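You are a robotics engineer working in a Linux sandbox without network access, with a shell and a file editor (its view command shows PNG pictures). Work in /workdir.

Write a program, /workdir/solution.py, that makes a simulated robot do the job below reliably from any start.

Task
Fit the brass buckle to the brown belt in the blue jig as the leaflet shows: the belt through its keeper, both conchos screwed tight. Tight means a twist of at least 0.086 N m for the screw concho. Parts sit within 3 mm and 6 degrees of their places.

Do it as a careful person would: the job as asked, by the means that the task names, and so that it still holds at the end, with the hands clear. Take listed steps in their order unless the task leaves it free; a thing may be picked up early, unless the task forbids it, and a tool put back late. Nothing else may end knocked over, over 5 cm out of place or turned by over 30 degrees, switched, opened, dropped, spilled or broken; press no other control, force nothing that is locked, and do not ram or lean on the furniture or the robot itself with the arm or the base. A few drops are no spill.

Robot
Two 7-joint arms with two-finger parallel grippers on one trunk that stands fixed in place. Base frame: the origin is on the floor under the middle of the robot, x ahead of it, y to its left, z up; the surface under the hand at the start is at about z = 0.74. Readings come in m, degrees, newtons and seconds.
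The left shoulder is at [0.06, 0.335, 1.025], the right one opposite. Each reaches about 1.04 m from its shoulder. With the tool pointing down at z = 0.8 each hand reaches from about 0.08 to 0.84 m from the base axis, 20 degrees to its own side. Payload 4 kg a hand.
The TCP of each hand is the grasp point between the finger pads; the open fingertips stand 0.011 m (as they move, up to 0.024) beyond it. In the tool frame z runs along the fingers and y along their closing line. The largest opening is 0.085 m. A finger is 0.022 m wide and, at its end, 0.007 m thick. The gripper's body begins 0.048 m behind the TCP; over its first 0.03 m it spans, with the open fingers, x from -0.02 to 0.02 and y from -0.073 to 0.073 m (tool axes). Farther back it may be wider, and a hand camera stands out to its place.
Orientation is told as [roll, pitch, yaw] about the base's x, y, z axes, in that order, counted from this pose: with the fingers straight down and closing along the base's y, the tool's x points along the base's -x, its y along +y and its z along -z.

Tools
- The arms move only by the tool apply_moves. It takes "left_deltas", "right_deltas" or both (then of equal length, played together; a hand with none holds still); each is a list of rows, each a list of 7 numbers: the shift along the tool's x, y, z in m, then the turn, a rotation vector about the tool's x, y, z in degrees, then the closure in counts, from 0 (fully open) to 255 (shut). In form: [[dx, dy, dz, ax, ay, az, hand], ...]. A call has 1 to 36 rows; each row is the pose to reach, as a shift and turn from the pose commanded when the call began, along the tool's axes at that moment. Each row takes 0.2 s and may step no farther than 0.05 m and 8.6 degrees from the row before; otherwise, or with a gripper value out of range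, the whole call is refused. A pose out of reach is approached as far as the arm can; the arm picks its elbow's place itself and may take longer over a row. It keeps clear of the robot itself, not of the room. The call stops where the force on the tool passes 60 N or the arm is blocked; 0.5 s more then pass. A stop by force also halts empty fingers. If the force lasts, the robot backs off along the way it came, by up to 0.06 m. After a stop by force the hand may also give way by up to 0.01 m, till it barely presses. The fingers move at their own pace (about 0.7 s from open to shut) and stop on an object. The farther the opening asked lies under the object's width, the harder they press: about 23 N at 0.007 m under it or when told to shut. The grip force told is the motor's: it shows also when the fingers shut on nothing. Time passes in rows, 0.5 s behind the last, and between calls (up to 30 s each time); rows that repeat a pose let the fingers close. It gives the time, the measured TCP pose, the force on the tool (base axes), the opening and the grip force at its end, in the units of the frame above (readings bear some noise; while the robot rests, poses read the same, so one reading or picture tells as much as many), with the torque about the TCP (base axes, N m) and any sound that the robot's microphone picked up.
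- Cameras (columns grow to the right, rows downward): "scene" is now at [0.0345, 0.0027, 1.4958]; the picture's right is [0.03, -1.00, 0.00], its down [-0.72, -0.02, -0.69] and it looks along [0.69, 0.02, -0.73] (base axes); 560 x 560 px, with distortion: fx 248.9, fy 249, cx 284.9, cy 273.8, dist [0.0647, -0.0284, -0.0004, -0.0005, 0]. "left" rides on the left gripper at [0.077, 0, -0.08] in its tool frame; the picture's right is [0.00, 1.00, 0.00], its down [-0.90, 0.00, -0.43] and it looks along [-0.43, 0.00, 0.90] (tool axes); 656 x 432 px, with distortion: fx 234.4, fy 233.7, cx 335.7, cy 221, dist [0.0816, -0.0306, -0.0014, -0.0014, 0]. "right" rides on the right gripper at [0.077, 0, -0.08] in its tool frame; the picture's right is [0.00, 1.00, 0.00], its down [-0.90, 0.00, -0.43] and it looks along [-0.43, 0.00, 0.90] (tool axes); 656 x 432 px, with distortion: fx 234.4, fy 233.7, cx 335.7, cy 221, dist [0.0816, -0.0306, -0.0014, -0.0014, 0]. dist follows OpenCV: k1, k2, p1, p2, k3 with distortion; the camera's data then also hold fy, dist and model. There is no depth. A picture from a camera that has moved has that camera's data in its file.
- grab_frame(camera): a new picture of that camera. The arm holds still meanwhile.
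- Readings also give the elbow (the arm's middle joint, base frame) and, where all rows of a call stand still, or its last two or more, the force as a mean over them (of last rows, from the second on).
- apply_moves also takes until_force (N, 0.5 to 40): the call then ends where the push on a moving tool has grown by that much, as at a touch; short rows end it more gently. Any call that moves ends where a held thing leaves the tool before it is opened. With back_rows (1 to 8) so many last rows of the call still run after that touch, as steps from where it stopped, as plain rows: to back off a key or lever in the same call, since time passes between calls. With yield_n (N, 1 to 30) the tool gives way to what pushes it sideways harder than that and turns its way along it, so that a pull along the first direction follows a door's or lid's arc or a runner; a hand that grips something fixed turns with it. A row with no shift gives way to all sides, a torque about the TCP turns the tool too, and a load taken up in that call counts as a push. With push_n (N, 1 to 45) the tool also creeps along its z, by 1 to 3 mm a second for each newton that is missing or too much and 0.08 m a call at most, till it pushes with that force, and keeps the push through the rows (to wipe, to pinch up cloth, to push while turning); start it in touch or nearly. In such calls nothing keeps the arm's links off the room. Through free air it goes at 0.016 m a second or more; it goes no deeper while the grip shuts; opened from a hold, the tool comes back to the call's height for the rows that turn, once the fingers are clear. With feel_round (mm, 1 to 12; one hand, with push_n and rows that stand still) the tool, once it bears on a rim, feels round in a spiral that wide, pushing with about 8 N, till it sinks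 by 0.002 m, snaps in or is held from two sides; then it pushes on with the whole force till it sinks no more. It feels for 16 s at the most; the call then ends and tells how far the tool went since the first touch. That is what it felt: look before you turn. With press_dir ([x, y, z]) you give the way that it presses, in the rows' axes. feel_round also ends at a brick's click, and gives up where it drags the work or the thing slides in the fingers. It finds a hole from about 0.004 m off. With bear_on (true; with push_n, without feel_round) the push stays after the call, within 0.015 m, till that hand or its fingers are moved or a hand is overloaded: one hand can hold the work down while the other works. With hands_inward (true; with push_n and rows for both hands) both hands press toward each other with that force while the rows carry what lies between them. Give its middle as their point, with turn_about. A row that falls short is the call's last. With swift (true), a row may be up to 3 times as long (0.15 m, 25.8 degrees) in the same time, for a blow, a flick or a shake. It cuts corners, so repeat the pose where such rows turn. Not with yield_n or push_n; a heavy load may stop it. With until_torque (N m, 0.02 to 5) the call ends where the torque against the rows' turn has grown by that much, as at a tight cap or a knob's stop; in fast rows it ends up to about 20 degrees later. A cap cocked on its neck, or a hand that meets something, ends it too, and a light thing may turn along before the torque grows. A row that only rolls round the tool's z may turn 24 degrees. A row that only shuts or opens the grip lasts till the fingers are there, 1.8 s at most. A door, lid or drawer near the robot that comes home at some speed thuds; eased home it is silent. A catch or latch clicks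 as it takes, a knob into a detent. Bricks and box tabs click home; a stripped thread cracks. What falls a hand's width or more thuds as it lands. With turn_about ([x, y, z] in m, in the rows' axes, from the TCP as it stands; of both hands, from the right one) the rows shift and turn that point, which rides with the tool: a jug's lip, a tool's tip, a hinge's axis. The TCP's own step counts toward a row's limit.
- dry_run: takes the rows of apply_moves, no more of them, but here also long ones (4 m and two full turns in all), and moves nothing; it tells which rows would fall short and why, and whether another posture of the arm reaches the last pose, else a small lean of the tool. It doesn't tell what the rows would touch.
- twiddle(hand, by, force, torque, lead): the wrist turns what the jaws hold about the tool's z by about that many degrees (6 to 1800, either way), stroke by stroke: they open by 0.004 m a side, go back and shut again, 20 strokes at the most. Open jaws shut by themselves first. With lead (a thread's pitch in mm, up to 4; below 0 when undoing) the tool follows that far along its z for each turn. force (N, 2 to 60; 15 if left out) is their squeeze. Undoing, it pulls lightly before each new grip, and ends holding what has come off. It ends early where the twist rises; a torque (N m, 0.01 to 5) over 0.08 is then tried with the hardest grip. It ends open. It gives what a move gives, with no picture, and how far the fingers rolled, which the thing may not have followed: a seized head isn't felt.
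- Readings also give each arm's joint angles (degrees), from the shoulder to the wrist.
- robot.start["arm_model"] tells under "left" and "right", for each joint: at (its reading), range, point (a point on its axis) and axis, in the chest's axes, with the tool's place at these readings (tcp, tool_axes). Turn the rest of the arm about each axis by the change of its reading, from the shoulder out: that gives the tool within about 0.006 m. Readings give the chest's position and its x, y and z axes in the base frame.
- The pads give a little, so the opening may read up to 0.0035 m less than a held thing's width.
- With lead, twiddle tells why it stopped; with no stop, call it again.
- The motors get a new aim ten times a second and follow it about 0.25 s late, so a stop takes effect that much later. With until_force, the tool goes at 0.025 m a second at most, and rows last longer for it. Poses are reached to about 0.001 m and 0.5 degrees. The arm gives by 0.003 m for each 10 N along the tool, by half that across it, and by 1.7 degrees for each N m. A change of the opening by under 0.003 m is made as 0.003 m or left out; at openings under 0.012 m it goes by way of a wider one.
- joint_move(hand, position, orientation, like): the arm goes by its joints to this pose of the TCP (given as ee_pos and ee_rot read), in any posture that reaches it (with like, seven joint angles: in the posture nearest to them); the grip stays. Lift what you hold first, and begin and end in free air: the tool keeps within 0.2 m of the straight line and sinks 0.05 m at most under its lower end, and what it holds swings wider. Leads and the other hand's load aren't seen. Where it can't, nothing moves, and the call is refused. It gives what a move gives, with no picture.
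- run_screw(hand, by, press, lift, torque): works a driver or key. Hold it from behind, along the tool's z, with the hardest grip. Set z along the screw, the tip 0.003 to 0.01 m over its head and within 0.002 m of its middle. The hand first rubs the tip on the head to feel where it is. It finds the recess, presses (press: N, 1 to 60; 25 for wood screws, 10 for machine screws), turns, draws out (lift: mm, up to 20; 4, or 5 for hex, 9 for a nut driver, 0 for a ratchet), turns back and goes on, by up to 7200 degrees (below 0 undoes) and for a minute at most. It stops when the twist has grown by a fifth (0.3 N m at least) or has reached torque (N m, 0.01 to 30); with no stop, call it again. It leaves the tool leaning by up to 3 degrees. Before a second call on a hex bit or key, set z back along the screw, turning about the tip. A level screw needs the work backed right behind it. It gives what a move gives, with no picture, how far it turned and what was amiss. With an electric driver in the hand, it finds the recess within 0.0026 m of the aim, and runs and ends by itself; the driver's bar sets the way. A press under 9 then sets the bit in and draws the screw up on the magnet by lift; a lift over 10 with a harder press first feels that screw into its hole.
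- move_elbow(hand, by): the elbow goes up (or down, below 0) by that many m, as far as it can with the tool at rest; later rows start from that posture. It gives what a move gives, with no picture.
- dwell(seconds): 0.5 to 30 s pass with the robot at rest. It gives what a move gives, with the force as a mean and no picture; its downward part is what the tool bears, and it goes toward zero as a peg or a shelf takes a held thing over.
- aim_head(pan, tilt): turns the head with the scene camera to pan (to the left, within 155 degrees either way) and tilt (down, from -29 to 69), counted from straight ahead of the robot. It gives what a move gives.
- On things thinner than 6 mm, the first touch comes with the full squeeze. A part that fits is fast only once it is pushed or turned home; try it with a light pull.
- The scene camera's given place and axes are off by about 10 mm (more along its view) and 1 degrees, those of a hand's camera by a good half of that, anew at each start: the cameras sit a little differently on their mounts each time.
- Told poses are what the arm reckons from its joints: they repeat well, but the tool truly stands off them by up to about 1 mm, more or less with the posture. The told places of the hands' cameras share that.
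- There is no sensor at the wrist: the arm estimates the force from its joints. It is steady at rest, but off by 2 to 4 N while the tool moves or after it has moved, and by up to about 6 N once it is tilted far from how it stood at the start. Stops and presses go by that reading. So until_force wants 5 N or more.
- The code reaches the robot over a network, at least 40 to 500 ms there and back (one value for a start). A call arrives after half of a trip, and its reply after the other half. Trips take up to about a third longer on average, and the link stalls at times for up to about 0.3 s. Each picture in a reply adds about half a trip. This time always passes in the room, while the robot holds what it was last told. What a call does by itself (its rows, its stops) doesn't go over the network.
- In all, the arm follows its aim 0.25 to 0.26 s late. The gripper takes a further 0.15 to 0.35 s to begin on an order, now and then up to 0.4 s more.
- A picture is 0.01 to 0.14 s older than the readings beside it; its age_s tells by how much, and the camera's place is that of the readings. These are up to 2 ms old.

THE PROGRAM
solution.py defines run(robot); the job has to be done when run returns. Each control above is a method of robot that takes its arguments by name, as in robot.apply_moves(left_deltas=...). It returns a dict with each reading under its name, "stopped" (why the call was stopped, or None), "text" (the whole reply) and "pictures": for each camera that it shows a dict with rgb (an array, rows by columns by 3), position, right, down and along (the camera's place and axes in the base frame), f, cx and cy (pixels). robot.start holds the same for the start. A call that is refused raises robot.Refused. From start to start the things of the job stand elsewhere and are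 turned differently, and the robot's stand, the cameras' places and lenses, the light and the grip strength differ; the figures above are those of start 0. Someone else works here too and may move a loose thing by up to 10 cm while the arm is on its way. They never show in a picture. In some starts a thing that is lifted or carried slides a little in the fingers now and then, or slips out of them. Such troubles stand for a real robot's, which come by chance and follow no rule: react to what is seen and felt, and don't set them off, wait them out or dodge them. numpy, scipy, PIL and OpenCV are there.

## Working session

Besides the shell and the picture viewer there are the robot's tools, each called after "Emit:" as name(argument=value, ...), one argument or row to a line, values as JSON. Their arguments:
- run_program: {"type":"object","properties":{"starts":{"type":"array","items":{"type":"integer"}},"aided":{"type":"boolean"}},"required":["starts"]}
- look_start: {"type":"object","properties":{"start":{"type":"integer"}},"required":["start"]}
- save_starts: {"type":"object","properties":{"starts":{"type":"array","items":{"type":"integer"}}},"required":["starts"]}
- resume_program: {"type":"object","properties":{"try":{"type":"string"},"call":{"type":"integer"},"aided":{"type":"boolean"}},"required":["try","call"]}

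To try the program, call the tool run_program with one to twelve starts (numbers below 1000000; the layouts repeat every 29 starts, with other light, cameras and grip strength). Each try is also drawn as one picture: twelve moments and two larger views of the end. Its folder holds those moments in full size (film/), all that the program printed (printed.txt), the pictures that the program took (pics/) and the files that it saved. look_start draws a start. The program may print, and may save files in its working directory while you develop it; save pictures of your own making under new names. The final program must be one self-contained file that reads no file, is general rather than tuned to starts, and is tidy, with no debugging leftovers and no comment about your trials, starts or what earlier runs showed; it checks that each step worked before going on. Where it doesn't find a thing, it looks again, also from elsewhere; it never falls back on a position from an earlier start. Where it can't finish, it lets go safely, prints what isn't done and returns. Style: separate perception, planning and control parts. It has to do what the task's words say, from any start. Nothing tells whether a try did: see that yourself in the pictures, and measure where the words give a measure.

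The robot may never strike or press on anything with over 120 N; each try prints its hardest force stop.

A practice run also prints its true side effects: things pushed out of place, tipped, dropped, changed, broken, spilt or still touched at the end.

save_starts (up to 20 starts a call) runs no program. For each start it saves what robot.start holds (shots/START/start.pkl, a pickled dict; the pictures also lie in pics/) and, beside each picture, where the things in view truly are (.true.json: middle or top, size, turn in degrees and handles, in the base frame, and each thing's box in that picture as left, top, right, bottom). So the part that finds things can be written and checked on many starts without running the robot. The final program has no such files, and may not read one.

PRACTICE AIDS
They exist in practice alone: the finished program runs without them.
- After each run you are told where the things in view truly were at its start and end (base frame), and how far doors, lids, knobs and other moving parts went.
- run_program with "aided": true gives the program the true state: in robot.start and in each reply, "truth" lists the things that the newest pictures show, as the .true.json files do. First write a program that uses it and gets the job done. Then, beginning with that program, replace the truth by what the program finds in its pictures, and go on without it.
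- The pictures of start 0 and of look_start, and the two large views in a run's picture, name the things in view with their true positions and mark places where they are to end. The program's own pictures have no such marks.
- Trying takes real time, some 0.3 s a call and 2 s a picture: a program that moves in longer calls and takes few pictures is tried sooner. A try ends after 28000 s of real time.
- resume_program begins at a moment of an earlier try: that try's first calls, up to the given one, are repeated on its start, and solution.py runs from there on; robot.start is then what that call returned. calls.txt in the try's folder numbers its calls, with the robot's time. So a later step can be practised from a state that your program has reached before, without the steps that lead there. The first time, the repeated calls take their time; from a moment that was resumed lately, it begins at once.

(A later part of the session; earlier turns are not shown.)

```bash
cd /workdir && cat src/h_job.py
```

```text
# ============================================================== the job: what is where

class Bench:
    """The things on the table as they were last seen."""

    def __init__(self):
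        self.bodies = {}                # by name
        self.vague = set()              # the names of those that may well lie otherwise
        self.clutter = None

    def __getitem__(self, name):
        return self.bodies[name]

    def note(self, name, body, sure=True):
        self.bodies[name] = body
        self.vague = self.vague - {name} if sure else self.vague | {name}

    def knows(self, name):
        return name in self.bodies and name not in self.vague

    @property
    def jig(self):
        return self["jig"].pose

    def others(self, *names):
        return [body for name, body in self.bodies.items() if name not in names]

    def around(self, *names):
        return Surroundings(self.others(*names), self.clutter)

    def lying_on(self, fixture):
        base = self[fixture]
        return [body for body in self.others("jig", "holder") if headroom([body]) > 5 * MM
                and (np.abs(apply(inverse(base.pose), body.middle)) < base.shape.corners.max(0) + 0.01)[:2].all()]

    def in_place(self, part):
        return self.knows(part.name) and part.is_home(inverse(self.jig) @ self[part.name].pose)

    def threaded(self, belt):
        """Whether the belt, at this pose, has its tip in the keeper or beyond."""
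        local = inverse(self.jig) @ belt
        x, y, z = apply(local, BELT_TIP) / MM
        return -75 < x < 48 and abs(y) < 6 and 20 < z < 32 and abs(heading(local)) < 12 and tilt(local) < 12

    def at_rest(self, part, seen):
        """The exact pose of a part if it lies by itself on the bare table, else None."""
        where = part.at_rest(seen)
        return where if where is not None and self.around(part.name).gap([Body(part.shape, where)]) > MM else None

    def lies_true(self, part):
        """Whether a part lies so that a hold on it will be exact enough for the jig."""
        body = self[part.name]
        if part is THE_BELT and self.threaded(body.pose):
            return True
        upright = tilt(body.pose) < 1 and gap(body, self["jig"]) > 5 * MM
        return upright or self.at_rest(part, body.pose) is not None

    def hole(self, concho):
        """The point on the belt's top under which a concho's thread lies."""
        index = CONCHOS.index(concho)
        spots = [apply(self[name].pose, (holes[index] * MM, 0, 0))
                 for name, holes in (("buckle", TANG_HOLES), ("belt", BELT_HOLES))]
        return np.r_[np.average(spots, axis=0, weights=(2, 1))[:2], self.jig[2, 3] + SEAT]

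    def measure(self, fixture, view, load=()):
        """Measures a fixture afresh, with the arm as it stands, and moves what lies on it along."""
        base = self[fixture]
        found = confirmed([view], base, [*self.others(fixture), *load], STEADY, base.pose, 2 * MM, least=0.45)
        if found:
            change = found.pose @ inverse(base.pose)
            for body in [base, *self.lying_on(fixture)]:
                body.pose = change @ body.pose
        return bool(found)

    def check(self, part, view):
        """Measures a part that should lie in the jig and tells whether it does; if not, it has to be found anew."""
        body, home = self[part.name], self.jig @ part.track[-1]
        level = Body(part.shape, shift(*body.pose[:2, 3], home[2, 3]) @ turn("z", heading(body.pose)))
        found = confirmed([view], level, self.others(part.name), NESTED, least=0.45)
        home = bool(found) and part.is_home(inverse(self.jig) @ found.pose)
        self.note(part.name, Body(part.shape, found.pose) if home else level, sure=home)
        return home


# ============================================================== the job: looking and handling

VANTAGES = ((45 * MM, 0.14), (0.11, 0.0), (45 * MM, -0.14))     # further views of a spot: how far back and aside


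class Worker:
    """Looks for things and handles them, with one arm at a time."""

    def __init__(self, robot):
        self.link, self.bench = Link(robot), Bench()
        self.arms = {side: Arm(self.link, side) for side in SIDES}
        self.arm = self.arms["left"]    # the one at work; the other is parked
        self.held = None                # the part in the hand,
        self.seated = None              # and its pose there when it was gripped or last slid

    # ---------------------------------------------------------- looking

    def use(self, side):
        if self.arm.side != side:
            self.arm.park(self.bench.around())
            self.arm = self.arms[side]
        return self.arm

    def nearer(self, spot):
        """The arm to look at a spot with; the one at work unless the other is much nearer."""
        return min(SIDES, key=lambda side: np.linalg.norm(spot - shoulder(side)) - 0.1 * (side == self.arm.side))

    def view_of(self, spot, *vantage, side=None, turned=0):
        """A picture of a spot, taken by a hand that faces along its arm or is turned from that."""
        arm = self.use(side or self.nearer(spot))
        arm.set_jaw(max(arm.jaw, 60 * MM))
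        goal = viewpoint(arm.side, spot, bearing(arm.side, spot) + turned, *vantage)
        with suppress(Shortfall):
            arm.travel(within_reach(arm.side, raised(goal, CLEAR_HEIGHT, arm.opening)), self.bench.around())
        return arm.look()

    def views_round(self, spot, shape):
        side, distance = self.nearer(spot), 0.125 + 0.8 * shape.radius
        return [self.view_of(spot, *vantage, distance, side=side) for vantage in ((35 * MM, 0.0), *VANTAGES)]

    def overview(self, pan=5):
        """A picture from the head, with both arms out of the way."""
        for arm in self.arms.values():
            arm.park(self.bench.around())
        self.link.call("aim_head", pan=pan, tilt=48)
        return self.link.picture("scene")

    def survey(self):
        """Finds the jig, measures both hand cameras against it, and then notes roughly where the rest lies."""
        bench = self.bench
        for pan in (5, 25, -20):
            view = self.overview(pan)
            found = search(view, view.evidence(BLUE), JIG, 180, on_table)
            if found and found[0][0] > 0.4:
                break
        else:
            raise Trouble("the blue jig was not found")
        bench.note("jig", Body(JIG, found[0][1]))
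        for side in ("right", "left"):
            self.calibrate(side)
        view.pose = pose(bench.jig[:3, 3] - found[0][1][:3, 3]) @ view.pose
        wanted = [("belt", BELT, 360, 0.55), ("holder", HOLDER, 180, 0.3), ("buckle", BUCKLE, 360, 0.35),
                  ("keeper", KEEPER, 180, 0.4)]
        for name, shape, period, least in wanted:
            area = near(bench.jig[:3, 3], 0.33 if name == "holder" else 0.6)
            found = search(view, view.evidence(shape.stuff, bench.others(name)), shape, period, area)
            if found and found[0][0] > least:
                bench.note(name, Body(shape, found[0][1]), sure=False)
        bench.clutter = Clutter(view, bench.others())

    def calibrate(self, side):
        arm, bench, sightings = self.use(side), self.bench, []
        for turned in (0, 60, 115, -60, -115):
            view = self.view_of(apply(bench.jig, (0, 0, 0.02)), side=side, turned=turned)
            found = confirmed([view], bench["jig"], [], UNMEASURED, bench.jig, 8 * MM) if sightings else None
            found = found or find_jig(view)
            if found:
                sightings.append((view, found))
                arm.mount, jig, error = solve_mount(sightings, found.pose, 0.02)
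                bench.note("jig", Body(JIG, jig))
        if len(sightings) < 3 or error > 1.5:
            raise Trouble(f"the {side} camera could not be measured against the jig")

    def sweep(self):
        """Spots from which, all in all, the table round the jig is seen."""
        return [apply(self.bench.jig, (x, y, 0)) for y in (-0.17, 0.02) for x in (0.12, 0.3, -0.12, -0.35)]

    def find_holder(self):
        """Finds the holder and the conchos that stand in it."""
        bench = self.bench
        for spot in [bench["holder"].middle] * ("holder" in bench.bodies) + self.sweep():
            view = self.view_of(spot)
            found = find_flat(view, HOLDER, 180, near(spot, 0.2), bench.others("holder"), least=0.55)
            if found:
                break
        else:
            raise Trouble("the conchos' holder was not found")
        bench.note("holder", Body(HOLDER, found.pose))
        seats = sorted((found.pose @ shift(side * 26 * MM, 0, 16 * MM) for side in (1, -1)),
                       key=lambda seat: offset(seat, bench.jig)[0])
        for concho, seat in zip(CONCHOS, seats):
            found = confirmed([view], Body(CONCHO, seat), bench.others(concho.name), NUDGED, least=0.4)
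            bench.note(concho.name, Body(CONCHO, found.pose if found else seat), sure=bool(found))

    def leads(self, part, view, spot, radius):
        """The places in a picture where a part may lie, the likeliest first, each with how unlikely it is."""
        evidence = view.evidence(part.shape.stuff, self.bench.others(part.name))
        found = blobs(view, evidence, part.shape, TABLE + 18 * MM, near(spot, radius))
        return sorted(((np.linalg.norm((place - spot)[:2]) + 0.06 * misfit + 0.1 * self.bench.clutter.covers(place), place)
                       for place, _, misfit in found if misfit < 1.6), key=score_of)

    def sight(self, part, spot, tried):
        """Looks for a part round a spot: lying flat and free, or else, from several sides, in any way."""
        bench, known = self.bench, self.bench.others(part.name)
        view, around = self.view_of(spot), bench.around(part.name)
        expected = bench.bodies.get(part.name, Body(part.shape, pose(spot)))
        flat = part.shape is not CONCHO and find_flat(view, part.shape, part.period, near(spot, 0.17), known)
        if flat and around.gap([Body(part.shape, flat.pose)]) > 12 * MM:
            return flat.pose
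        for _, place in self.leads(part, view, spot, 0.2)[:3]:
            if all(np.linalg.norm(place - other) > 25 * MM for other in tried):
                tried.append(place)
                views = self.views_round(place, part.shape)
                found = (find_concho(views, place, part.tumbles, known) if part.shape is CONCHO
                         else find_tumbled(views, expected, place, part.tumbles, known))
                if found is not None and around.gap([Body(part.shape, found)]) > -5 * MM:
                    return found
        return None

    def spots_for(self, part):
        """Where to look for a part: where it was last seen, where the head shows its colour, and all round."""
        last = self.bench[part.name if part.name in self.bench.bodies else "jig"].middle
        yield np.r_[last[:2], TABLE + 15 * MM]
        yield from (place for _, place in self.leads(part, self.overview(), last, 0.8)[:3])
        yield from self.sweep()

    def hunt(self, part):
        tried = []
        for spot in self.spots_for(part):
            seen = self.sight(part, spot, tried)
            if seen is not None:
                exact = self.bench.at_rest(part, seen)
                return self.bench.note(part.name, Body(part.shape, seen if exact is None else exact))
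        raise Trouble(f"the {part.name} was not found")

    def measure_load(self, view):
        """Measures the held part in the hand; tells whether it was seen there."""
        arm = self.arm
        if not arm.holds_something():
            raise Trouble(f"the {self.held.name} has left the fingers")
        found = find_held(view, arm.load.shape, arm.pose, self.seated, self.bench.others())
        if found is not None:
            arm.load.pose = inverse(arm.pose) @ found
            distance, angle = offset(self.seated, arm.load.pose)
            if distance > 2 * MM or angle > 1.5:
                self.seated = arm.load.pose
        return found is not None

    # ---------------------------------------------------------- handling

    def pick(self, part, hold, exact):
        """Takes a part after a last look from nearby; exact tells whether the hold has to be just as planned."""
        arm, bench, grip = self.use(hold.side), self.bench, hold.grip
        body = Body(part.shape, hold.way[-1])
        bench.note(part.name, body, sure=False)
        arm.set_jaw(hold.opening)
        grasp = body.pose @ grip.tool
        over = body.corners[:, 2].max() + 15 * MM - TABLE - headroom(hand_bodies(grasp, hold.opening))
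        arm.travel(within_reach(arm.side, backed_off(grasp, over)), bench.around())
        view = arm.look()
        for fixture in {"jig", "holder"} & set(bench.bodies):
            if any(other is body for other in bench.lying_on(fixture)):
                bench.measure(fixture, view)
        found = find_again(view, body, bench.others(part.name))
        if found is None:
            raise Trouble(f"the {part.name} is no longer where it was seen")
        body.pose = pose(np.r_[(found - body.pose)[:2, 3], 0.0] + body.pose[:3, 3], found[:3, :3])
        grasp = body.pose @ grip.tool
        arm.move(within_reach(arm.side, backed_off(grasp, over)))
        beyond = 1.5 * MM * (part in CONCHOS)       # their low rim wants the fingertips right down
        if arm.feel(grasp, 8, beyond, 3 * MM) > (1.5 if exact else 3) * MM:
            raise Trouble(f"the fingers met something on the way to the {part.name}")
        arm.set_jaw(SHUT)
        excess = arm.opening - grip.width
        if not arm.holds_something() or not (-4 * MM < excess < 2.5 * MM if exact else abs(excess) < 10 * MM):
            raise Trouble(f"the fingers did not shut on the {part.name} as they should")
        # The pads centre and align the part, but along their faces it stays where it was.
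        missed = from_twist(to_twist(inverse(arm.pose) @ grasp) * (1, 0, 1, 0, 1, 0))
        self.held, self.seated = part, missed @ inverse(grip.tool)
        arm.load = Body(part.shape, self.seated)
        del bench.bodies[part.name]

    def carry(self, goal):
        """Lifts the held part, sees whether a long one has swung in the fingers, and brings it to a pose."""
        arm = self.arm
        arm.move(within_reach(arm.side, shift(z=18 * MM) @ arm.aim), 4 * MM)
        if arm.load.shape.radius > 30 * MM:
            self.measure_load(arm.look())
        arm.travel(within_reach(arm.side, goal @ inverse(arm.load.pose)), self.bench.around())

    def line_up(self, goal):
        """Brings the held part to a pose in the jig's frame, measuring both in one picture till they agree."""
        arm, bench, name = self.arm, self.bench, self.held.name
        for _ in range(4):
            view = arm.look()
            if not self.measure_load(view):
                raise Trouble(f"the {name} is not between the fingers as it should be")
            if not bench.measure("jig", view, [arm.carried]):
                raise Trouble("the jig is not where it should be in the picture")
            wanted = Body(arm.load.shape, bench.jig @ goal)
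            miss = np.linalg.norm(arm.carried.corners - wanted.corners, axis=1).max()
            tool = wanted.pose @ inverse(arm.carried.pose) @ arm.aim
            if offset(tool, within_reach(arm.side, tool))[0] > 3 * MM:
                raise Trouble(f"the {name} has turned too far in the fingers")
            if miss > 0.5 * MM:
                arm.move(tool)
            if miss < 2 * MM:
                return
        raise Trouble(f"the {name} could not be lined up")

    def touch_down(self, way):
        """Lowers the held part by a way, or till it rests; gives how far short of that it stopped."""
        return self.arm.feel(shift(z=-way) @ self.arm.aim, 6, beyond=4.5 * MM)

    def sink(self, height, slips):
        """Lowers the held part to a height in the jig; where it lands on a rim, it is tried at slips (mm) beside."""
        arm, jig, above = self.arm, self.bench.jig, self.arm.aim
        for slip in [None, *slips]:
            if slip is not None:
                arm.move(pose(jig[:3, :2] @ slip * MM) @ above)
            if -3 * MM < self.touch_down(arm.carried.pose[2, 3] - jig[2, 3] - height) < 1.6 * MM:
                return
        raise Trouble(f"the {self.held.name} did not go down into its place")

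    def release(self, spare=SPARES[-1] + 2 * MM):
        self.bench.note(self.held.name, self.arm.carried, sure=False)
        self.held = None
        self.arm.let_go(spare)

    def slide_belt(self, way):
        arm = self.arm
        if arm.feel(self.bench.jig @ way @ inverse(arm.load.pose), 8, stride=3 * MM) > 2 * MM:
            raise Trouble("the belt caught on its way")

    def belt_along(self):
        """Where the held belt is along the jig."""
        return (inverse(self.bench.jig) @ self.arm.carried.pose)[0, 3]

    def lay_down(self, hold):
        """Lays the held part on the table; a threaded belt is drawn out of the keeper first."""
        arm = self.arm
        if self.held is THE_BELT and self.bench.threaded(arm.carried.pose):
            for way in THE_BELT.track[::-1]:
                if way[0, 3] > self.belt_along():
                    self.slide_belt(way)
        self.carry(shift(z=hold.drop + 30 * MM) @ hold.way[-1])
        self.touch_down(headroom(hand_bodies(arm.pose, arm.opening, arm.load)))
        self.release()
        arm.rise(25 * MM)

    def free_hand(self):
        """Leaves the hand empty and clear of things, and notes roughly where what it had is now."""
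        arm, bench = self.arm, self.bench
        if self.held:
            self.link.call("dwell", seconds=1)
        if self.held and arm.holds_something():
            grip = Grip(inverse(arm.load.pose), arm.opening, 0.0)
            hold = plan_laying(self.held, arm.side, grip, bench.jig, bench.around())
            try:
                if hold is None:
                    raise Trouble(f"there is no room to lay the {self.held.name} down")
                self.lay_down(hold)
            except Trouble as trouble:
                print(trouble)
                if self.held and arm.holds_something():
                    self.touch_down(headroom([arm.carried]))
        if self.held:
            self.release()
        elif arm.jaw == SHUT:
            arm.let_go()
        with suppress(Shortfall):
            arm.rise(30 * MM)


# ============================================================== the job: the leaflet's steps

# The rounds of screwing: how far the concho is turned, and the twist (N m) asked of it then; 0.086 counts as tight.
ROUNDS = ((360 * RUN / THREAD + 30, 0.12), (400, 0.11), (400, 0.1))
TURNING_SPARE = 9 * MM      # by how much the fingers open between strokes
MOST_STEPS, MOST_SETBACKS = 120, 24


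class Job(Worker):
    """Works through the leaflet, and makes good what goes wrong."""

    def __init__(self, robot):
        super().__init__(robot)
        self.tries = Counter()          # how often each hold has been tried
        self.setbacks = Counter()       # how often a step for each part has gone wrong
        self.at_work = None             # the part that the present step is for
        self.tight = set()
        self.troubled = False           # the hand may not be free
        self.in_doubt = False           # what lies in the jig may have been moved

    def move_on(self, part, direct=True):
        """Takes a part and puts it into the jig or, where no one hold does that, lays it down so that one will."""
        bench = self.bench
        transfer = plan_transfer(part, bench[part.name].pose, direct and bench.lies_true(part), bench.jig,
                                 bench.around(part.name), self.tries)
        if transfer is None:
            bench.vague.add(part.name)
            raise Trouble(f"the {part.name} cannot be taken as it lies")
        self.tries[transfer.pick.kind] += 1
        self.pick(part, transfer.pick, transfer.final)
        if not transfer.final:
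            return self.lay_down(transfer.put)
        put = {THE_BUCKLE: self.lay_buckle, THE_KEEPER: self.lay_keeper, THE_BELT: self.thread_belt}
        put.get(part, self.set_concho)(inverse(bench.jig) @ transfer.put.way[-1])
        self.release()
        self.arm.rise(35 * MM)
        view = self.arm.look()
        bench.measure("jig", view)
        if not bench.check(part, view):
            raise Trouble(f"the {part.name} is not seen to lie right in the jig")
        self.in_doubt = part is THE_BELT

    def lay_buckle(self, nest):
        self.carry(self.bench.jig @ shift(z=22 * MM) @ nest)
        self.line_up(shift(z=9 * MM) @ nest)
        self.sink(nest[2, 3], [(-1.2, 0), (1.2, 0), (0, 1.2), (0, -1.2)])
        self.line_up(shift(z=0.5 * MM) @ nest)

    def lay_keeper(self, slot):
        """Lays the keeper into its slot, which is so shallow that its rim is felt first."""
        arm, bench = self.arm, self.bench
        self.carry(bench.jig @ shift(9 * MM, 0, 22 * MM) @ slot)
        self.line_up(shift(9 * MM, 0, 9 * MM) @ slot)
        over = self.touch_down(arm.carried.pose[2, 3] - bench.jig[2, 3] - BED)
        if abs(over) > 3.5 * MM:
            raise Trouble("the keeper did not meet the jig where it should")
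        self.seated = inverse(arm.pose) @ shift(z=-over) @ arm.carried.pose
        arm.rise(4 * MM)
        self.line_up(shift(z=6.5 * MM) @ slot)
        arm.load.pose = self.seated
        self.sink(slot[2, 3], [(x, 0) for x in (-0.9, 0.9, -1.8, 1.8)] + [(0, 1.5), (0, -1.5)])

    def thread_belt(self, home):
        """Slides the belt through the keeper till its tip meets the buckle's heel."""
        arm, bench, (entry, *ways, _) = self.arm, self.bench, THE_BELT.track
        if not bench.threaded(arm.carried.pose):
            self.carry(bench.jig @ shift(z=16 * MM) @ entry)
            self.line_up(entry)
        for way in ways:
            if way[0, 3] < self.belt_along():
                self.slide_belt(way)
                self.line_up(way)
        arm.feel(bench.jig @ home @ inverse(arm.load.pose), 6, beyond=4.5 * MM)

    def set_concho(self, spun):
        """Stands the held concho in its hole."""
        bench = self.bench
        seat = pose(apply(inverse(bench.jig), bench.hole(self.held)), spun[:3, :3])
        self.carry(bench.jig @ shift(z=22 * MM) @ seat)
        self.line_up(shift(z=10 * MM) @ seat)
        self.sink(SEAT + RUN, [*circle(1.3, sides=6), *circle(2.6, sides=8)])

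    def straddle(self, concho, grip):
        """Lowers the open fingers round a concho and feels the belt; gives the concho's frame for the lowest hold.

        The head's rim is so low that pads which stand higher ride up on it as they shut."""
        arm, bench = self.arm, self.bench
        arm.set_jaw(grip.width + TURNING_SPARE)
        arm.travel(shift(z=22 * MM) @ pose(bench.hole(concho)) @ grip.tool, bench.around(), low=True)
        bench.measure("jig", arm.look())
        deep = shift(z=-4 * MM) @ pose(bench.hole(concho))
        arm.move(shift(z=22 * MM) @ deep @ grip.tool)
        rest = arm.feel(deep @ grip.tool, 12, stride=3 * MM)
        if rest > 5 * MM:
            raise Trouble(f"the fingers met something on the way to the {concho.name}")
        return shift(z=rest + 1.1 * MM) @ deep

    def turn_tight(self, concho):
        """Swings the leaning hand round the concho's axis, stroke by stroke, till the wrist feels it tight."""
        bench, name = self.bench, concho.name
        plan = plan_screwing(concho, bench.hole(concho), self.arm.side, bench.around(name), self.tries)
        if plan is None:
            raise Trouble(f"the {name} cannot be reached to turn it")
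        self.tries[concho, plan.side, plan.grip] += 1
        arm, spare = self.use(plan.side), plan.grip.width + TURNING_SPARE
        seat = self.straddle(concho, Grip(plan.swung(0), plan.grip.width, 0.0))
        swings = np.linspace(-plan.stroke / 2, plan.stroke / 2, int(np.ceil(plan.stroke / 7.5)) + 1)
        stroke = [seat @ plan.swung(angle) for angle in swings]
        for due, twist in ROUNDS:
            arm.move(stroke[0])
            for _ in np.arange(0, due, plan.stroke):
                arm.play(stroke + stroke[::-1], [SHUT] * len(stroke) + [spare] * len(stroke))
            arm.move(seat @ plan.swung(-10))
            if arm.twiddle(20, twist):
                self.tight.add(concho)
                bench.note(name, Body(CONCHO, pose(bench.hole(concho))))
                return arm.rise(25 * MM)
        bench.vague.add(name)
        raise Trouble(f"the {name} does not get tight")

    # ---------------------------------------------------------- the whole

    def recover(self):
        self.free_hand()
        self.troubled = False

    def review(self):
        """Looks whether the buckle, the keeper and the belt still lie where they were put."""
        bench = self.bench
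        laid = [part for part in PARTS if part not in CONCHOS and bench.in_place(part)]
        if laid:
            view = self.view_of(apply(bench.jig, (-0.01, 0, 0.025)))
            bench.measure("jig", view)
            for part in laid:
                bench.check(part, view)
        self.in_doubt = False

    def undone(self):
        return [part for part in PARTS
                if (part not in self.tight if part in CONCHOS else not self.bench.in_place(part))]

    def next_step(self):
        bench = self.bench
        if self.troubled:
            return self.recover
        if bench.clutter is None:
            return self.survey
        if not self.undone():
            return None
        part = self.undone()[0]
        if part in CONCHOS:
            part = min(self.undone(), key=lambda concho: self.setbacks[concho] // 3)
        self.at_work = part
        if part is not THE_BUCKLE and part is not THE_KEEPER and not bench.knows("holder"):
            return self.find_holder
        if not bench.knows(part.name):
            return partial(self.hunt, part)
        in_the_way = not bench.in_place(part) and gap(bench[part.name], bench["jig"]) < 5 * MM
        if self.in_doubt and not in_the_way and not self.tight:
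            return self.review
        if part in (THE_BUCKLE, THE_KEEPER) and "belt" in bench.bodies and bench.threaded(bench["belt"].pose):
            return partial(self.move_on, THE_BELT, direct=False)
        return partial(self.turn_tight if bench.in_place(part) else self.move_on, part)

    def attempt(self, step):
        try:
            step()
        except Trouble as trouble:
            print(trouble)
            self.setbacks[self.at_work] += 1
            self.troubled = self.in_doubt = True

    def run(self):
        for _ in range(MOST_STEPS):
            step = self.next_step()
            if step is None or sum(self.setbacks.values()) == MOST_SETBACKS:
                break
            self.attempt(step)
        self.attempt(self.free_hand)
        self.attempt(self.review)
        for arm in self.arms.values():
            self.attempt(partial(arm.park, self.bench.around()))
        for part in self.undone():
            print(f"Not done: the {part.name} is not {'screwed tight' if part in CONCHOS else 'in its place'}.")
        if not self.undone():
            print("The job is done.")


def run(robot):
    Job(robot).run()
```

Emit:
run_program(
  starts=[29,30,31,32,33,34],
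  aided=true,
)

```text
start 29: the program ran to its end; ended at 607 s after 197 calls; force stops 0; side effects: none; picture: runs/032_start29/film.png
truly, at the start (base frame, m): brass buckle middle [0.561, 0.2, 0.744], turned -167.0 degrees; belt keeper middle [0.662, 0.275, 0.747], turned 11.0 degrees; drilled belt strap middle [0.511, -0.033, 0.773], turned -110.0 degrees; screw concho middle [0.705, -0.214, 0.758], turned -90.0 degrees; screw concho middle [0.705, -0.266, 0.758], turned -90.0 degrees; brass buckle prong middle [0.604, 0.21, 0.751], turned to -0.0 degrees (shut 0.0, open 75.0); thumb nut middle [0.605, 0.475, 0.747], turned -90.0 degrees; drive punch middle [0.77, 0.423, 0.782], turned -90.0 degrees
truly, at the end (base frame, m): brass buckle middle [0.705, 0.052, 0.765], turned -90.0 degrees; belt keeper middle [0.705, -0.039, 0.769], turned -90.0 degrees; drilled belt strap middle [0.704, -0.031, 0.797], turned -90.0 degrees; screw concho middle [0.705, 0.042, 0.77], turned 38.0 degrees; screw concho middle [0.705, -0.002, 0.77], turned 23.0 degrees; thumb nut middle [0.605, 0.55, 0.747], turned -90.0 degrees; thumb nut middle [0.605, 0.475, 0.747], turned -90.0 degrees; drive punch middle [0.77, 0.531, 0.782], turned -90.0 degrees; drive punch middle [0.77, 0.495, 0.782], turned -90.0 degrees
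truly, parts that move: brass buckle prong turns from 0 (shut) to 75 (open) degrees: -0 at the start, -0 to -0 on the way, -0 at the end
!!! TROUBLE at 52: the keeper is no longer where it was seen
The job is done.

start 30: the program ran to its end; ended at 615 s after 204 calls; force stops 0; side effects: none; picture: runs/032_start30/film.png
truly, at the start (base frame, m): brass buckle middle [0.51, 0.246, 0.744], turned 137.0 degrees; belt keeper middle [0.571, 0.377, 0.747], turned 123.0 degrees; drilled belt strap middle [0.487, 0.052, 0.773], turned -107.0 degrees; screw concho middle [0.655, -0.114, 0.758], turned -90.0 degrees; screw concho middle [0.655, -0.166, 0.758], turned -90.0 degrees; brass buckle prong middle [0.543, 0.216, 0.751], turned to -0.0 degrees (shut 0.0, open 75.0); thumb nut middle [0.555, 0.575, 0.747], turned -90.0 degrees; drive punch middle [0.72, 0.523, 0.782], turned -90.0 degrees; drive punch middle [0.72, 0.559, 0.782], turned -90.0 degrees
truly, at the end (base frame, m): brass buckle middle [0.655, 0.152, 0.765], turned -89.0 degrees; belt keeper middle [0.655, 0.062, 0.769], turned 90.0 degrees; drilled belt strap middle [0.655, 0.071, 0.797], turned -90.0 degrees; screw concho middle [0.655, 0.142, 0.77], turned 20.0 degrees; screw concho middle [0.655, 0.098, 0.77], turned 11.0 degrees; thumb nut middle [0.555, 0.575, 0.747], turned -90.0 degrees; thumb nut middle [0.555, 0.65, 0.747], turned -90.0 degrees; stop pin middle [0.63, 0.645, 0.761], turned -90.0 degrees; drive punch middle [0.72, 0.559, 0.782], turned -90.0 degrees; drive punch middle [0.72, 0.595, 0.782], turned -90.0 degrees; drive punch middle [0.72, 0.523, 0.782], turned -90.0 degrees; drive punch middle [0.72, 0.631, 0.782], turned -90.0 degrees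; drive punch middle [0.72, 0.667, 0.782], turned -90.0 degrees
truly, parts that move: brass buckle prong turns from 0 (shut) to 75 (open) degrees: -0 at the start, -0 to -0 on the way, -0 at the end
The job is done.

start 31: the program ran to its end; ended at 631 s after 196 calls; force stops 0; side effects: none; picture: runs/032_start31/film.png
truly, at the start (base frame, m): brass buckle middle [0.568, 0.056, 0.744], turned -41.0 degrees; belt keeper middle [0.718, 0.087, 0.747], turned 38.0 degrees; drilled belt strap middle [0.565, -0.249, 0.773], turned -111.0 degrees; screw concho middle [0.705, -0.314, 0.758], turned -90.0 degrees; screw concho middle [0.705, -0.366, 0.758], turned -90.0 degrees; brass buckle prong middle [0.535, 0.085, 0.751], turned to -0.0 degrees (shut 0.0, open 75.0); thumb nut middle [0.605, 0.375, 0.747], turned -90.0 degrees; drive punch middle [0.77, 0.323, 0.782], turned -90.0 degrees; drive punch middle [0.77, 0.359, 0.782], turned -90.0 degrees; drive punch middle [0.77, 0.395, 0.782], turned -90.0 degrees; thumb nut middle [0.605, 0.45, 0.747], turned -90.0 degrees; stop pin middle [0.68, 0.445, 0.761], turned -90.0 degrees
truly, at the end (base frame, m): brass buckle middle [0.705, -0.048, 0.765], turned -89.0 degrees; belt keeper middle [0.705, -0.138, 0.769], turned 90.0 degrees; drilled belt strap middle [0.706, -0.13, 0.797], turned -89.0 degrees; screw concho middle [0.705, -0.102, 0.77], turned 14.0 degrees; thumb nut middle [0.605, 0.45, 0.747], turned -90.0 degrees; thumb nut middle [0.605, 0.375, 0.747], turned -90.0 degrees; stop pin middle [0.68, 0.445, 0.761], turned -90.0 degrees
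truly, parts that move: brass buckle prong turns from 0 (shut) to 75 (open) degrees: -0 at the start, -0 to -0 on the way, -0 at the end
!!! TROUBLE at 55: the keeper is no longer where it was seen
The job is done.

start 32: the program ran to its end; ended at 623 s after 188 calls; force stops 0; side effects: none; picture: runs/032_start32/film.png
truly, at the start (base frame, m): brass buckle middle [0.788, 0.283, 0.744], turned -172.0 degrees; belt keeper middle [0.583, 0.129, 0.747], turned 67.0 degrees; drilled belt strap middle [0.561, -0.13, 0.773], turned -124.0 degrees; screw concho middle [0.705, -0.214, 0.758], turned -90.0 degrees; screw concho middle [0.705, -0.266, 0.758], turned -90.0 degrees
truly, at the end (base frame, m): brass buckle middle [0.705, 0.052, 0.765], turned -90.0 degrees; belt keeper middle [0.705, -0.038, 0.769], turned 90.0 degrees; drilled belt strap middle [0.704, -0.031, 0.797], turned -90.0 degrees; screw concho middle [0.705, 0.042, 0.77], turned 50.0 degrees; screw concho middle [0.705, -0.002, 0.77], turned 39.0 degrees; thumb nut middle [0.605, 0.55, 0.747], turned -90.0 degrees; thumb nut middle [0.605, 0.475, 0.747], turned -90.0 degrees; stop pin middle [0.68, 0.545, 0.761], turned -90.0 degrees; drive punch middle [0.77, 0.567, 0.782], turned -90.0 degrees; drive punch middle [0.77, 0.531, 0.782], turned -90.0 degrees; drive punch middle [0.77, 0.495, 0.782], turned -90.0 degrees; drive punch middle [0.77, 0.459, 0.782], turned -90.0 degrees; drive punch middle [0.77, 0.423, 0.782], turned -90.0 degrees
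truly, parts that move: brass buckle prong turns from 0 (shut) to 75 (open) degrees: -0 at the start, -0 to -0 on the way, -0 at the end
The job is done.

start 33: the program ran to its end; ended at 580 s after 199 calls; force stops 0; side effects: none; picture: runs/032_start33/film.png
truly, at the start (base frame, m): brass buckle middle [0.537, 0.115, 0.744], turned -80.0 degrees; belt keeper middle [0.79, -0.019, 0.747], turned -94.0 degrees; drilled belt strap middle [0.547, -0.123, 0.773], turned -123.0 degrees; screw concho middle [0.705, -0.214, 0.758], turned -90.0 degrees; screw concho middle [0.705, -0.266, 0.758], turned -90.0 degrees; brass buckle prong middle [0.529, 0.159, 0.751], turned to -0.0 degrees (shut 0.0, open 75.0)
truly, at the end (base frame, m): brass buckle middle [0.706, 0.051, 0.765], turned -90.0 degrees; belt keeper middle [0.705, -0.038, 0.769], turned -90.0 degrees; drilled belt strap middle [0.704, -0.031, 0.797], turned -90.0 degrees; screw concho middle [0.706, 0.041, 0.77], turned 50.0 degrees; screw concho middle [0.705, -0.003, 0.77], turned 43.0 degrees; thumb nut middle [0.605, 0.55, 0.747], turned -90.0 degrees; thumb nut middle [0.605, 0.475, 0.747], turned -90.0 degrees; stop pin middle [0.68, 0.545, 0.761], turned -90.0 degrees; drive punch middle [0.77, 0.567, 0.782], turned -90.0 degrees; drive punch middle [0.77, 0.531, 0.782], turned -90.0 degrees; drive punch middle [0.77, 0.495, 0.782], turned -90.0 degrees; drive punch middle [0.77, 0.459, 0.782], turned -90.0 degrees
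truly, parts that move: brass buckle prong turns from 0 (shut) to 75 (open) degrees: -0 at the start, -0 to -0 on the way, -0 at the end
The job is done.

start 34: the program ran to its end; ended at 591 s after 189 calls; force stops 0; side effects: none; picture: runs/032_start34/film.png
truly, at the start (base frame, m): brass buckle middle [0.642, 0.261, 0.744], turned -13.0 degrees; belt keeper middle [0.592, 0.013, 0.747], turned -21.0 degrees; drilled belt strap middle [0.606, -0.135, 0.773], turned -88.0 degrees; screw concho middle [0.705, -0.164, 0.758], turned -90.0 degrees; screw concho middle [0.705, -0.216, 0.758], turned -90.0 degrees; brass buckle prong middle [0.598, 0.271, 0.751], turned to -0.0 degrees (shut 0.0, open 75.0)
truly, at the end (base frame, m): brass buckle middle [0.705, 0.102, 0.765], turned -90.0 degrees; belt keeper middle [0.705, 0.012, 0.769], turned -90.0 degrees; drilled belt strap middle [0.706, 0.02, 0.797], turned -89.0 degrees; screw concho middle [0.705, 0.092, 0.77], turned 18.0 degrees; screw concho middle [0.705, 0.048, 0.77], turned 19.0 degrees; thumb nut middle [0.605, 0.525, 0.747], turned -90.0 degrees; thumb nut middle [0.605, 0.6, 0.747], turned -90.0 degrees; stop pin middle [0.68, 0.595, 0.761], turned -90.0 degrees; drive punch middle [0.77, 0.545, 0.782], turned -90.0 degrees; drive punch middle [0.77, 0.581, 0.782], turned -90.0 degrees; drive punch middle [0.77, 0.509, 0.782], turned -90.0 degrees; drive punch middle [0.77, 0.617, 0.782], turned -90.0 degrees; drive punch middle [0.77, 0.473, 0.782], turned -90.0 degrees
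truly, parts that move: brass buckle prong turns from 0 (shut) to 75 (open) degrees: -0 at the start, -0 to -0 on the way, -0 at the end
The job is done.
```

```bash
cd /workdir && cat src/g_arm.py && cat sm.sh mk.py
```

```text
# ============================================================== control: the arms

SHUT = 0.0
MOST_ROWS = 36
PARK_POSTURE = [-35, 15, 0, 95, 0, 68, 0]      # with the elbow up and the shoulder far from its ends


class Trouble(Exception):
    """A step did not work."""


class Shortfall(Trouble):
    """An arm did not get as far as it was told, though nothing stopped it."""


class Link:
    """The robot's calls, and its newest readings."""

    def __init__(self, robot):
        self.robot, self.readings = robot, dict(robot.start)

    def call(self, name, **arguments):
        try:
            reply = getattr(self.robot, name)(**arguments)
        except self.robot.Refused as refusal:
            raise Trouble(f"{name} was refused: {refusal}") from refusal
        self.readings.update(reply)
        return reply

    def picture(self, camera):
        return View(self.call("grab_frame", camera=camera)["pictures"][camera])


class Arm:
    """One arm with its gripper and camera."""

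    def __init__(self, link, side):
        self.link, self.side = link, side
        self.aim = self.pose            # the commanded pose, from which rows are counted
        self.jaw = self.opening         # the commanded opening
        self.load = None                # the held body, in the tool's frame
        self.mount = np.eye(4)          # the camera's true pose, seen from its told one
        self.parking = shift(0.40, 0.56 * SIDES[side], 1.0) @ pointing(35 * SIDES[side], 0)

    def _reading(self, name):
        return self.link.readings[f"{self.side}_{name}"]

    @property
    def pose(self):
        rotation = Rotation.from_euler("xyz", self._reading("ee_rot"), degrees=True).as_matrix()
        return pose(self._reading("ee_pos"), rotation) @ turn("y", 180)

    @property
    def opening(self):
        return max(self._reading("opening"), 0.0)

    @property
    def roll(self):
        return -SIDES[self.side] * self._reading("joint angles")[6]

    @property
    def carried(self):
        return Body(self.load.shape, self.pose @ self.load.pose)

    def look(self):
        view = self.link.picture(self.side)
        view.pose = view.told @ self.mount
        view.screens = hand_bodies(self.pose, self.opening)[:1]
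        return view

    def play(self, poses, jaws=None, **options):
        """Goes through poses, each with its opening; tells whether a touch that was asked for ended it."""
        steps = list(zip(poses, jaws or [self.jaw] * len(poses)))
        for first in range(0, len(steps), MOST_ROWS):
            rows = []
            for goal, self.jaw in steps[first:first + MOST_ROWS]:
                twist = to_twist(inverse(self.aim) @ goal)
                closure = np.clip(round(255 * (1 - self.jaw / FULL_OPENING)), 0, 255)
                rows.append([*twist[:3].tolist(), *np.degrees(twist[3:]).tolist(), int(closure)])
            stopped = self.link.call("apply_moves", **{f"{self.side}_deltas": rows}, **options)["stopped"]
            distance, angle = offset(goal, self.pose)
            if not stopped and distance < 5 * MM + 0.01 * offset(goal, self.aim)[0] and angle < 3:
                # The commanded pose is not told, so the reckoning of it is drawn towards the readings.
                self.aim = goal if options else goal @ from_twist(0.6 * to_twist(inverse(goal) @ self.pose))
                continue
            if not stopped and np.linalg.norm(self._reading("ft_force")) > 12:
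                self.aim = goal
                self.move(self.pose)
                raise Trouble(f"the {self.side} hand or its load came up against something")
            self.aim = self.pose
            if not stopped:
                raise Shortfall(f"the {self.side} arm fell short")
            if "as much as was asked" in stopped:
                return True
            raise Trouble(stopped)
        return False

    def move(self, goal, stride=6 * MM):
        self.play(line(self.aim, goal, stride, 3.0) + [goal])

    def rise(self, height):
        self.move(within_reach(self.side, shift(z=height) @ self.aim))

    def travel(self, goal, surroundings, low=False):
        if not self.load and self.wound_up():
            self.unwind()
        low = low or self.load is not None
        self.play(route(self.side, self.aim, self.roll, goal, self.opening, self.load, surroundings, low) + [goal])

    def feel(self, goal, force, beyond=0.0, stride=1 * MM):
        """Moves to a goal, or somewhat beyond it, till it meets something; gives how far short of the goal it got.

        The force reading jumps now and then, so an early touch counts only when it comes twice at one place."""
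        way = unit(goal[:3, 3] - self.aim[:3, 3])
        end, short = pose(beyond * way) @ goal, np.inf
        while True:
            touched = self.play(line(self.aim, end, stride, 1.0) + [end], until_force=force)
            before, short = short, (goal[:3, 3] - self.pose[:3, 3]) @ way
            if not touched or short < 0.8 * MM or before - short < 0.7 * MM:
                break
        lag = (self.aim[:3, 3] - self.pose[:3, 3]) @ way
        if lag > 1.5 * MM:
            self.move(pose(-lag * way) @ self.aim)
        return short

    def set_jaw(self, opening):
        if abs(opening - self.jaw) > 2 * MM:
            self.play([self.aim], [opening])

    def holds_something(self):
        return self.jaw == SHUT and self.opening > 5 * MM

    def let_go(self, spare=9 * MM):
        self.load = None
        self.set_jaw(min(self.opening + spare, FULL_OPENING))

    def wound_up(self):
        """Whether the shoulder has turned over or a joint of the wrist is near its end."""
        return (np.abs(self._reading("joint angles"))[[2, 4, 5, 6]] > (110, 168, 115, 168)).any()

    def unwind(self):
        """Rises well clear of the table and goes by the joints to the parking place, in an easy posture."""
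        with suppress(Shortfall):
            self.rise(max(1.0 - self.aim[2, 3], 0.0))
        angles = Rotation.from_matrix((self.parking @ turn("y", 180))[:3, :3]).as_euler("xyz", degrees=True)
        self.link.call("joint_move", hand=self.side, position=self.parking[:3, 3].tolist(),
                       orientation=angles.tolist(), like=PARK_POSTURE)
        self.aim = self.pose

    def park(self, surroundings):
        """Moves out to its own side, away from the other arm and from the head camera's view of the work."""
        if offset(self.pose, self.parking)[0] > 0.02:
            with suppress(Shortfall):
                self.travel(self.parking, surroundings)
        if offset(self.pose, self.parking)[0] > 0.02 or abs(self._reading("joint angles")[2]) > 70:
            self.unwind()

    def twiddle(self, by, torque):
        """Turns what stands between the open fingers a little; tells whether that took this torque."""
        reply = self.link.call("twiddle", hand=self.side, by=by, force=25, torque=torque, lead=THREAD / MM)
        self.aim, self.jaw = self.pose, self.opening
        return "rose to the torque" in reply["text"]
#!/bin/bash
# sm.sh run... : summary
for r in "$@"; do for d in runs/${r}_*; do echo "== $d"; grep -E "TROUBLE|SLID|FAIL|plan |STEP|short -?[1-9]|Error|Not done|job is done|twiddle" $d/log.txt | sed -E 's/^#([0-9]+).*o[0-9.]+\/[0-9]+/#\1/; s/, /,/g; s/^ +//' | cut -c1-${W:-150}; done; done
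"mk.py final | dev [runs/X call]"
import sys,glob,pickle,zlib
src=''.join(open(f).read() for f in sorted(glob.glob('/workdir/src/[a-y]_*.py')))
if sys.argv[1]!='final':
    d=open('/workdir/dbg.py').read()
    if len(sys.argv)>3:
        s=pickle.load(open(f'/workdir/{sys.argv[2]}/state{int(sys.argv[3]):03d}.pkl','rb')); s['n']=int(sys.argv[3])
        d=d.replace("RESUME = None","import zlib\nRESUME = zlib.decompress(%r)"%zlib.compress(pickle.dumps(s)))
    src+=d
    if sys.argv[1]=='exp': src+=open('/workdir/exp.py').read()
open('/workdir/solution.py','w').write(src); compile(src,'solution.py','exec')
```

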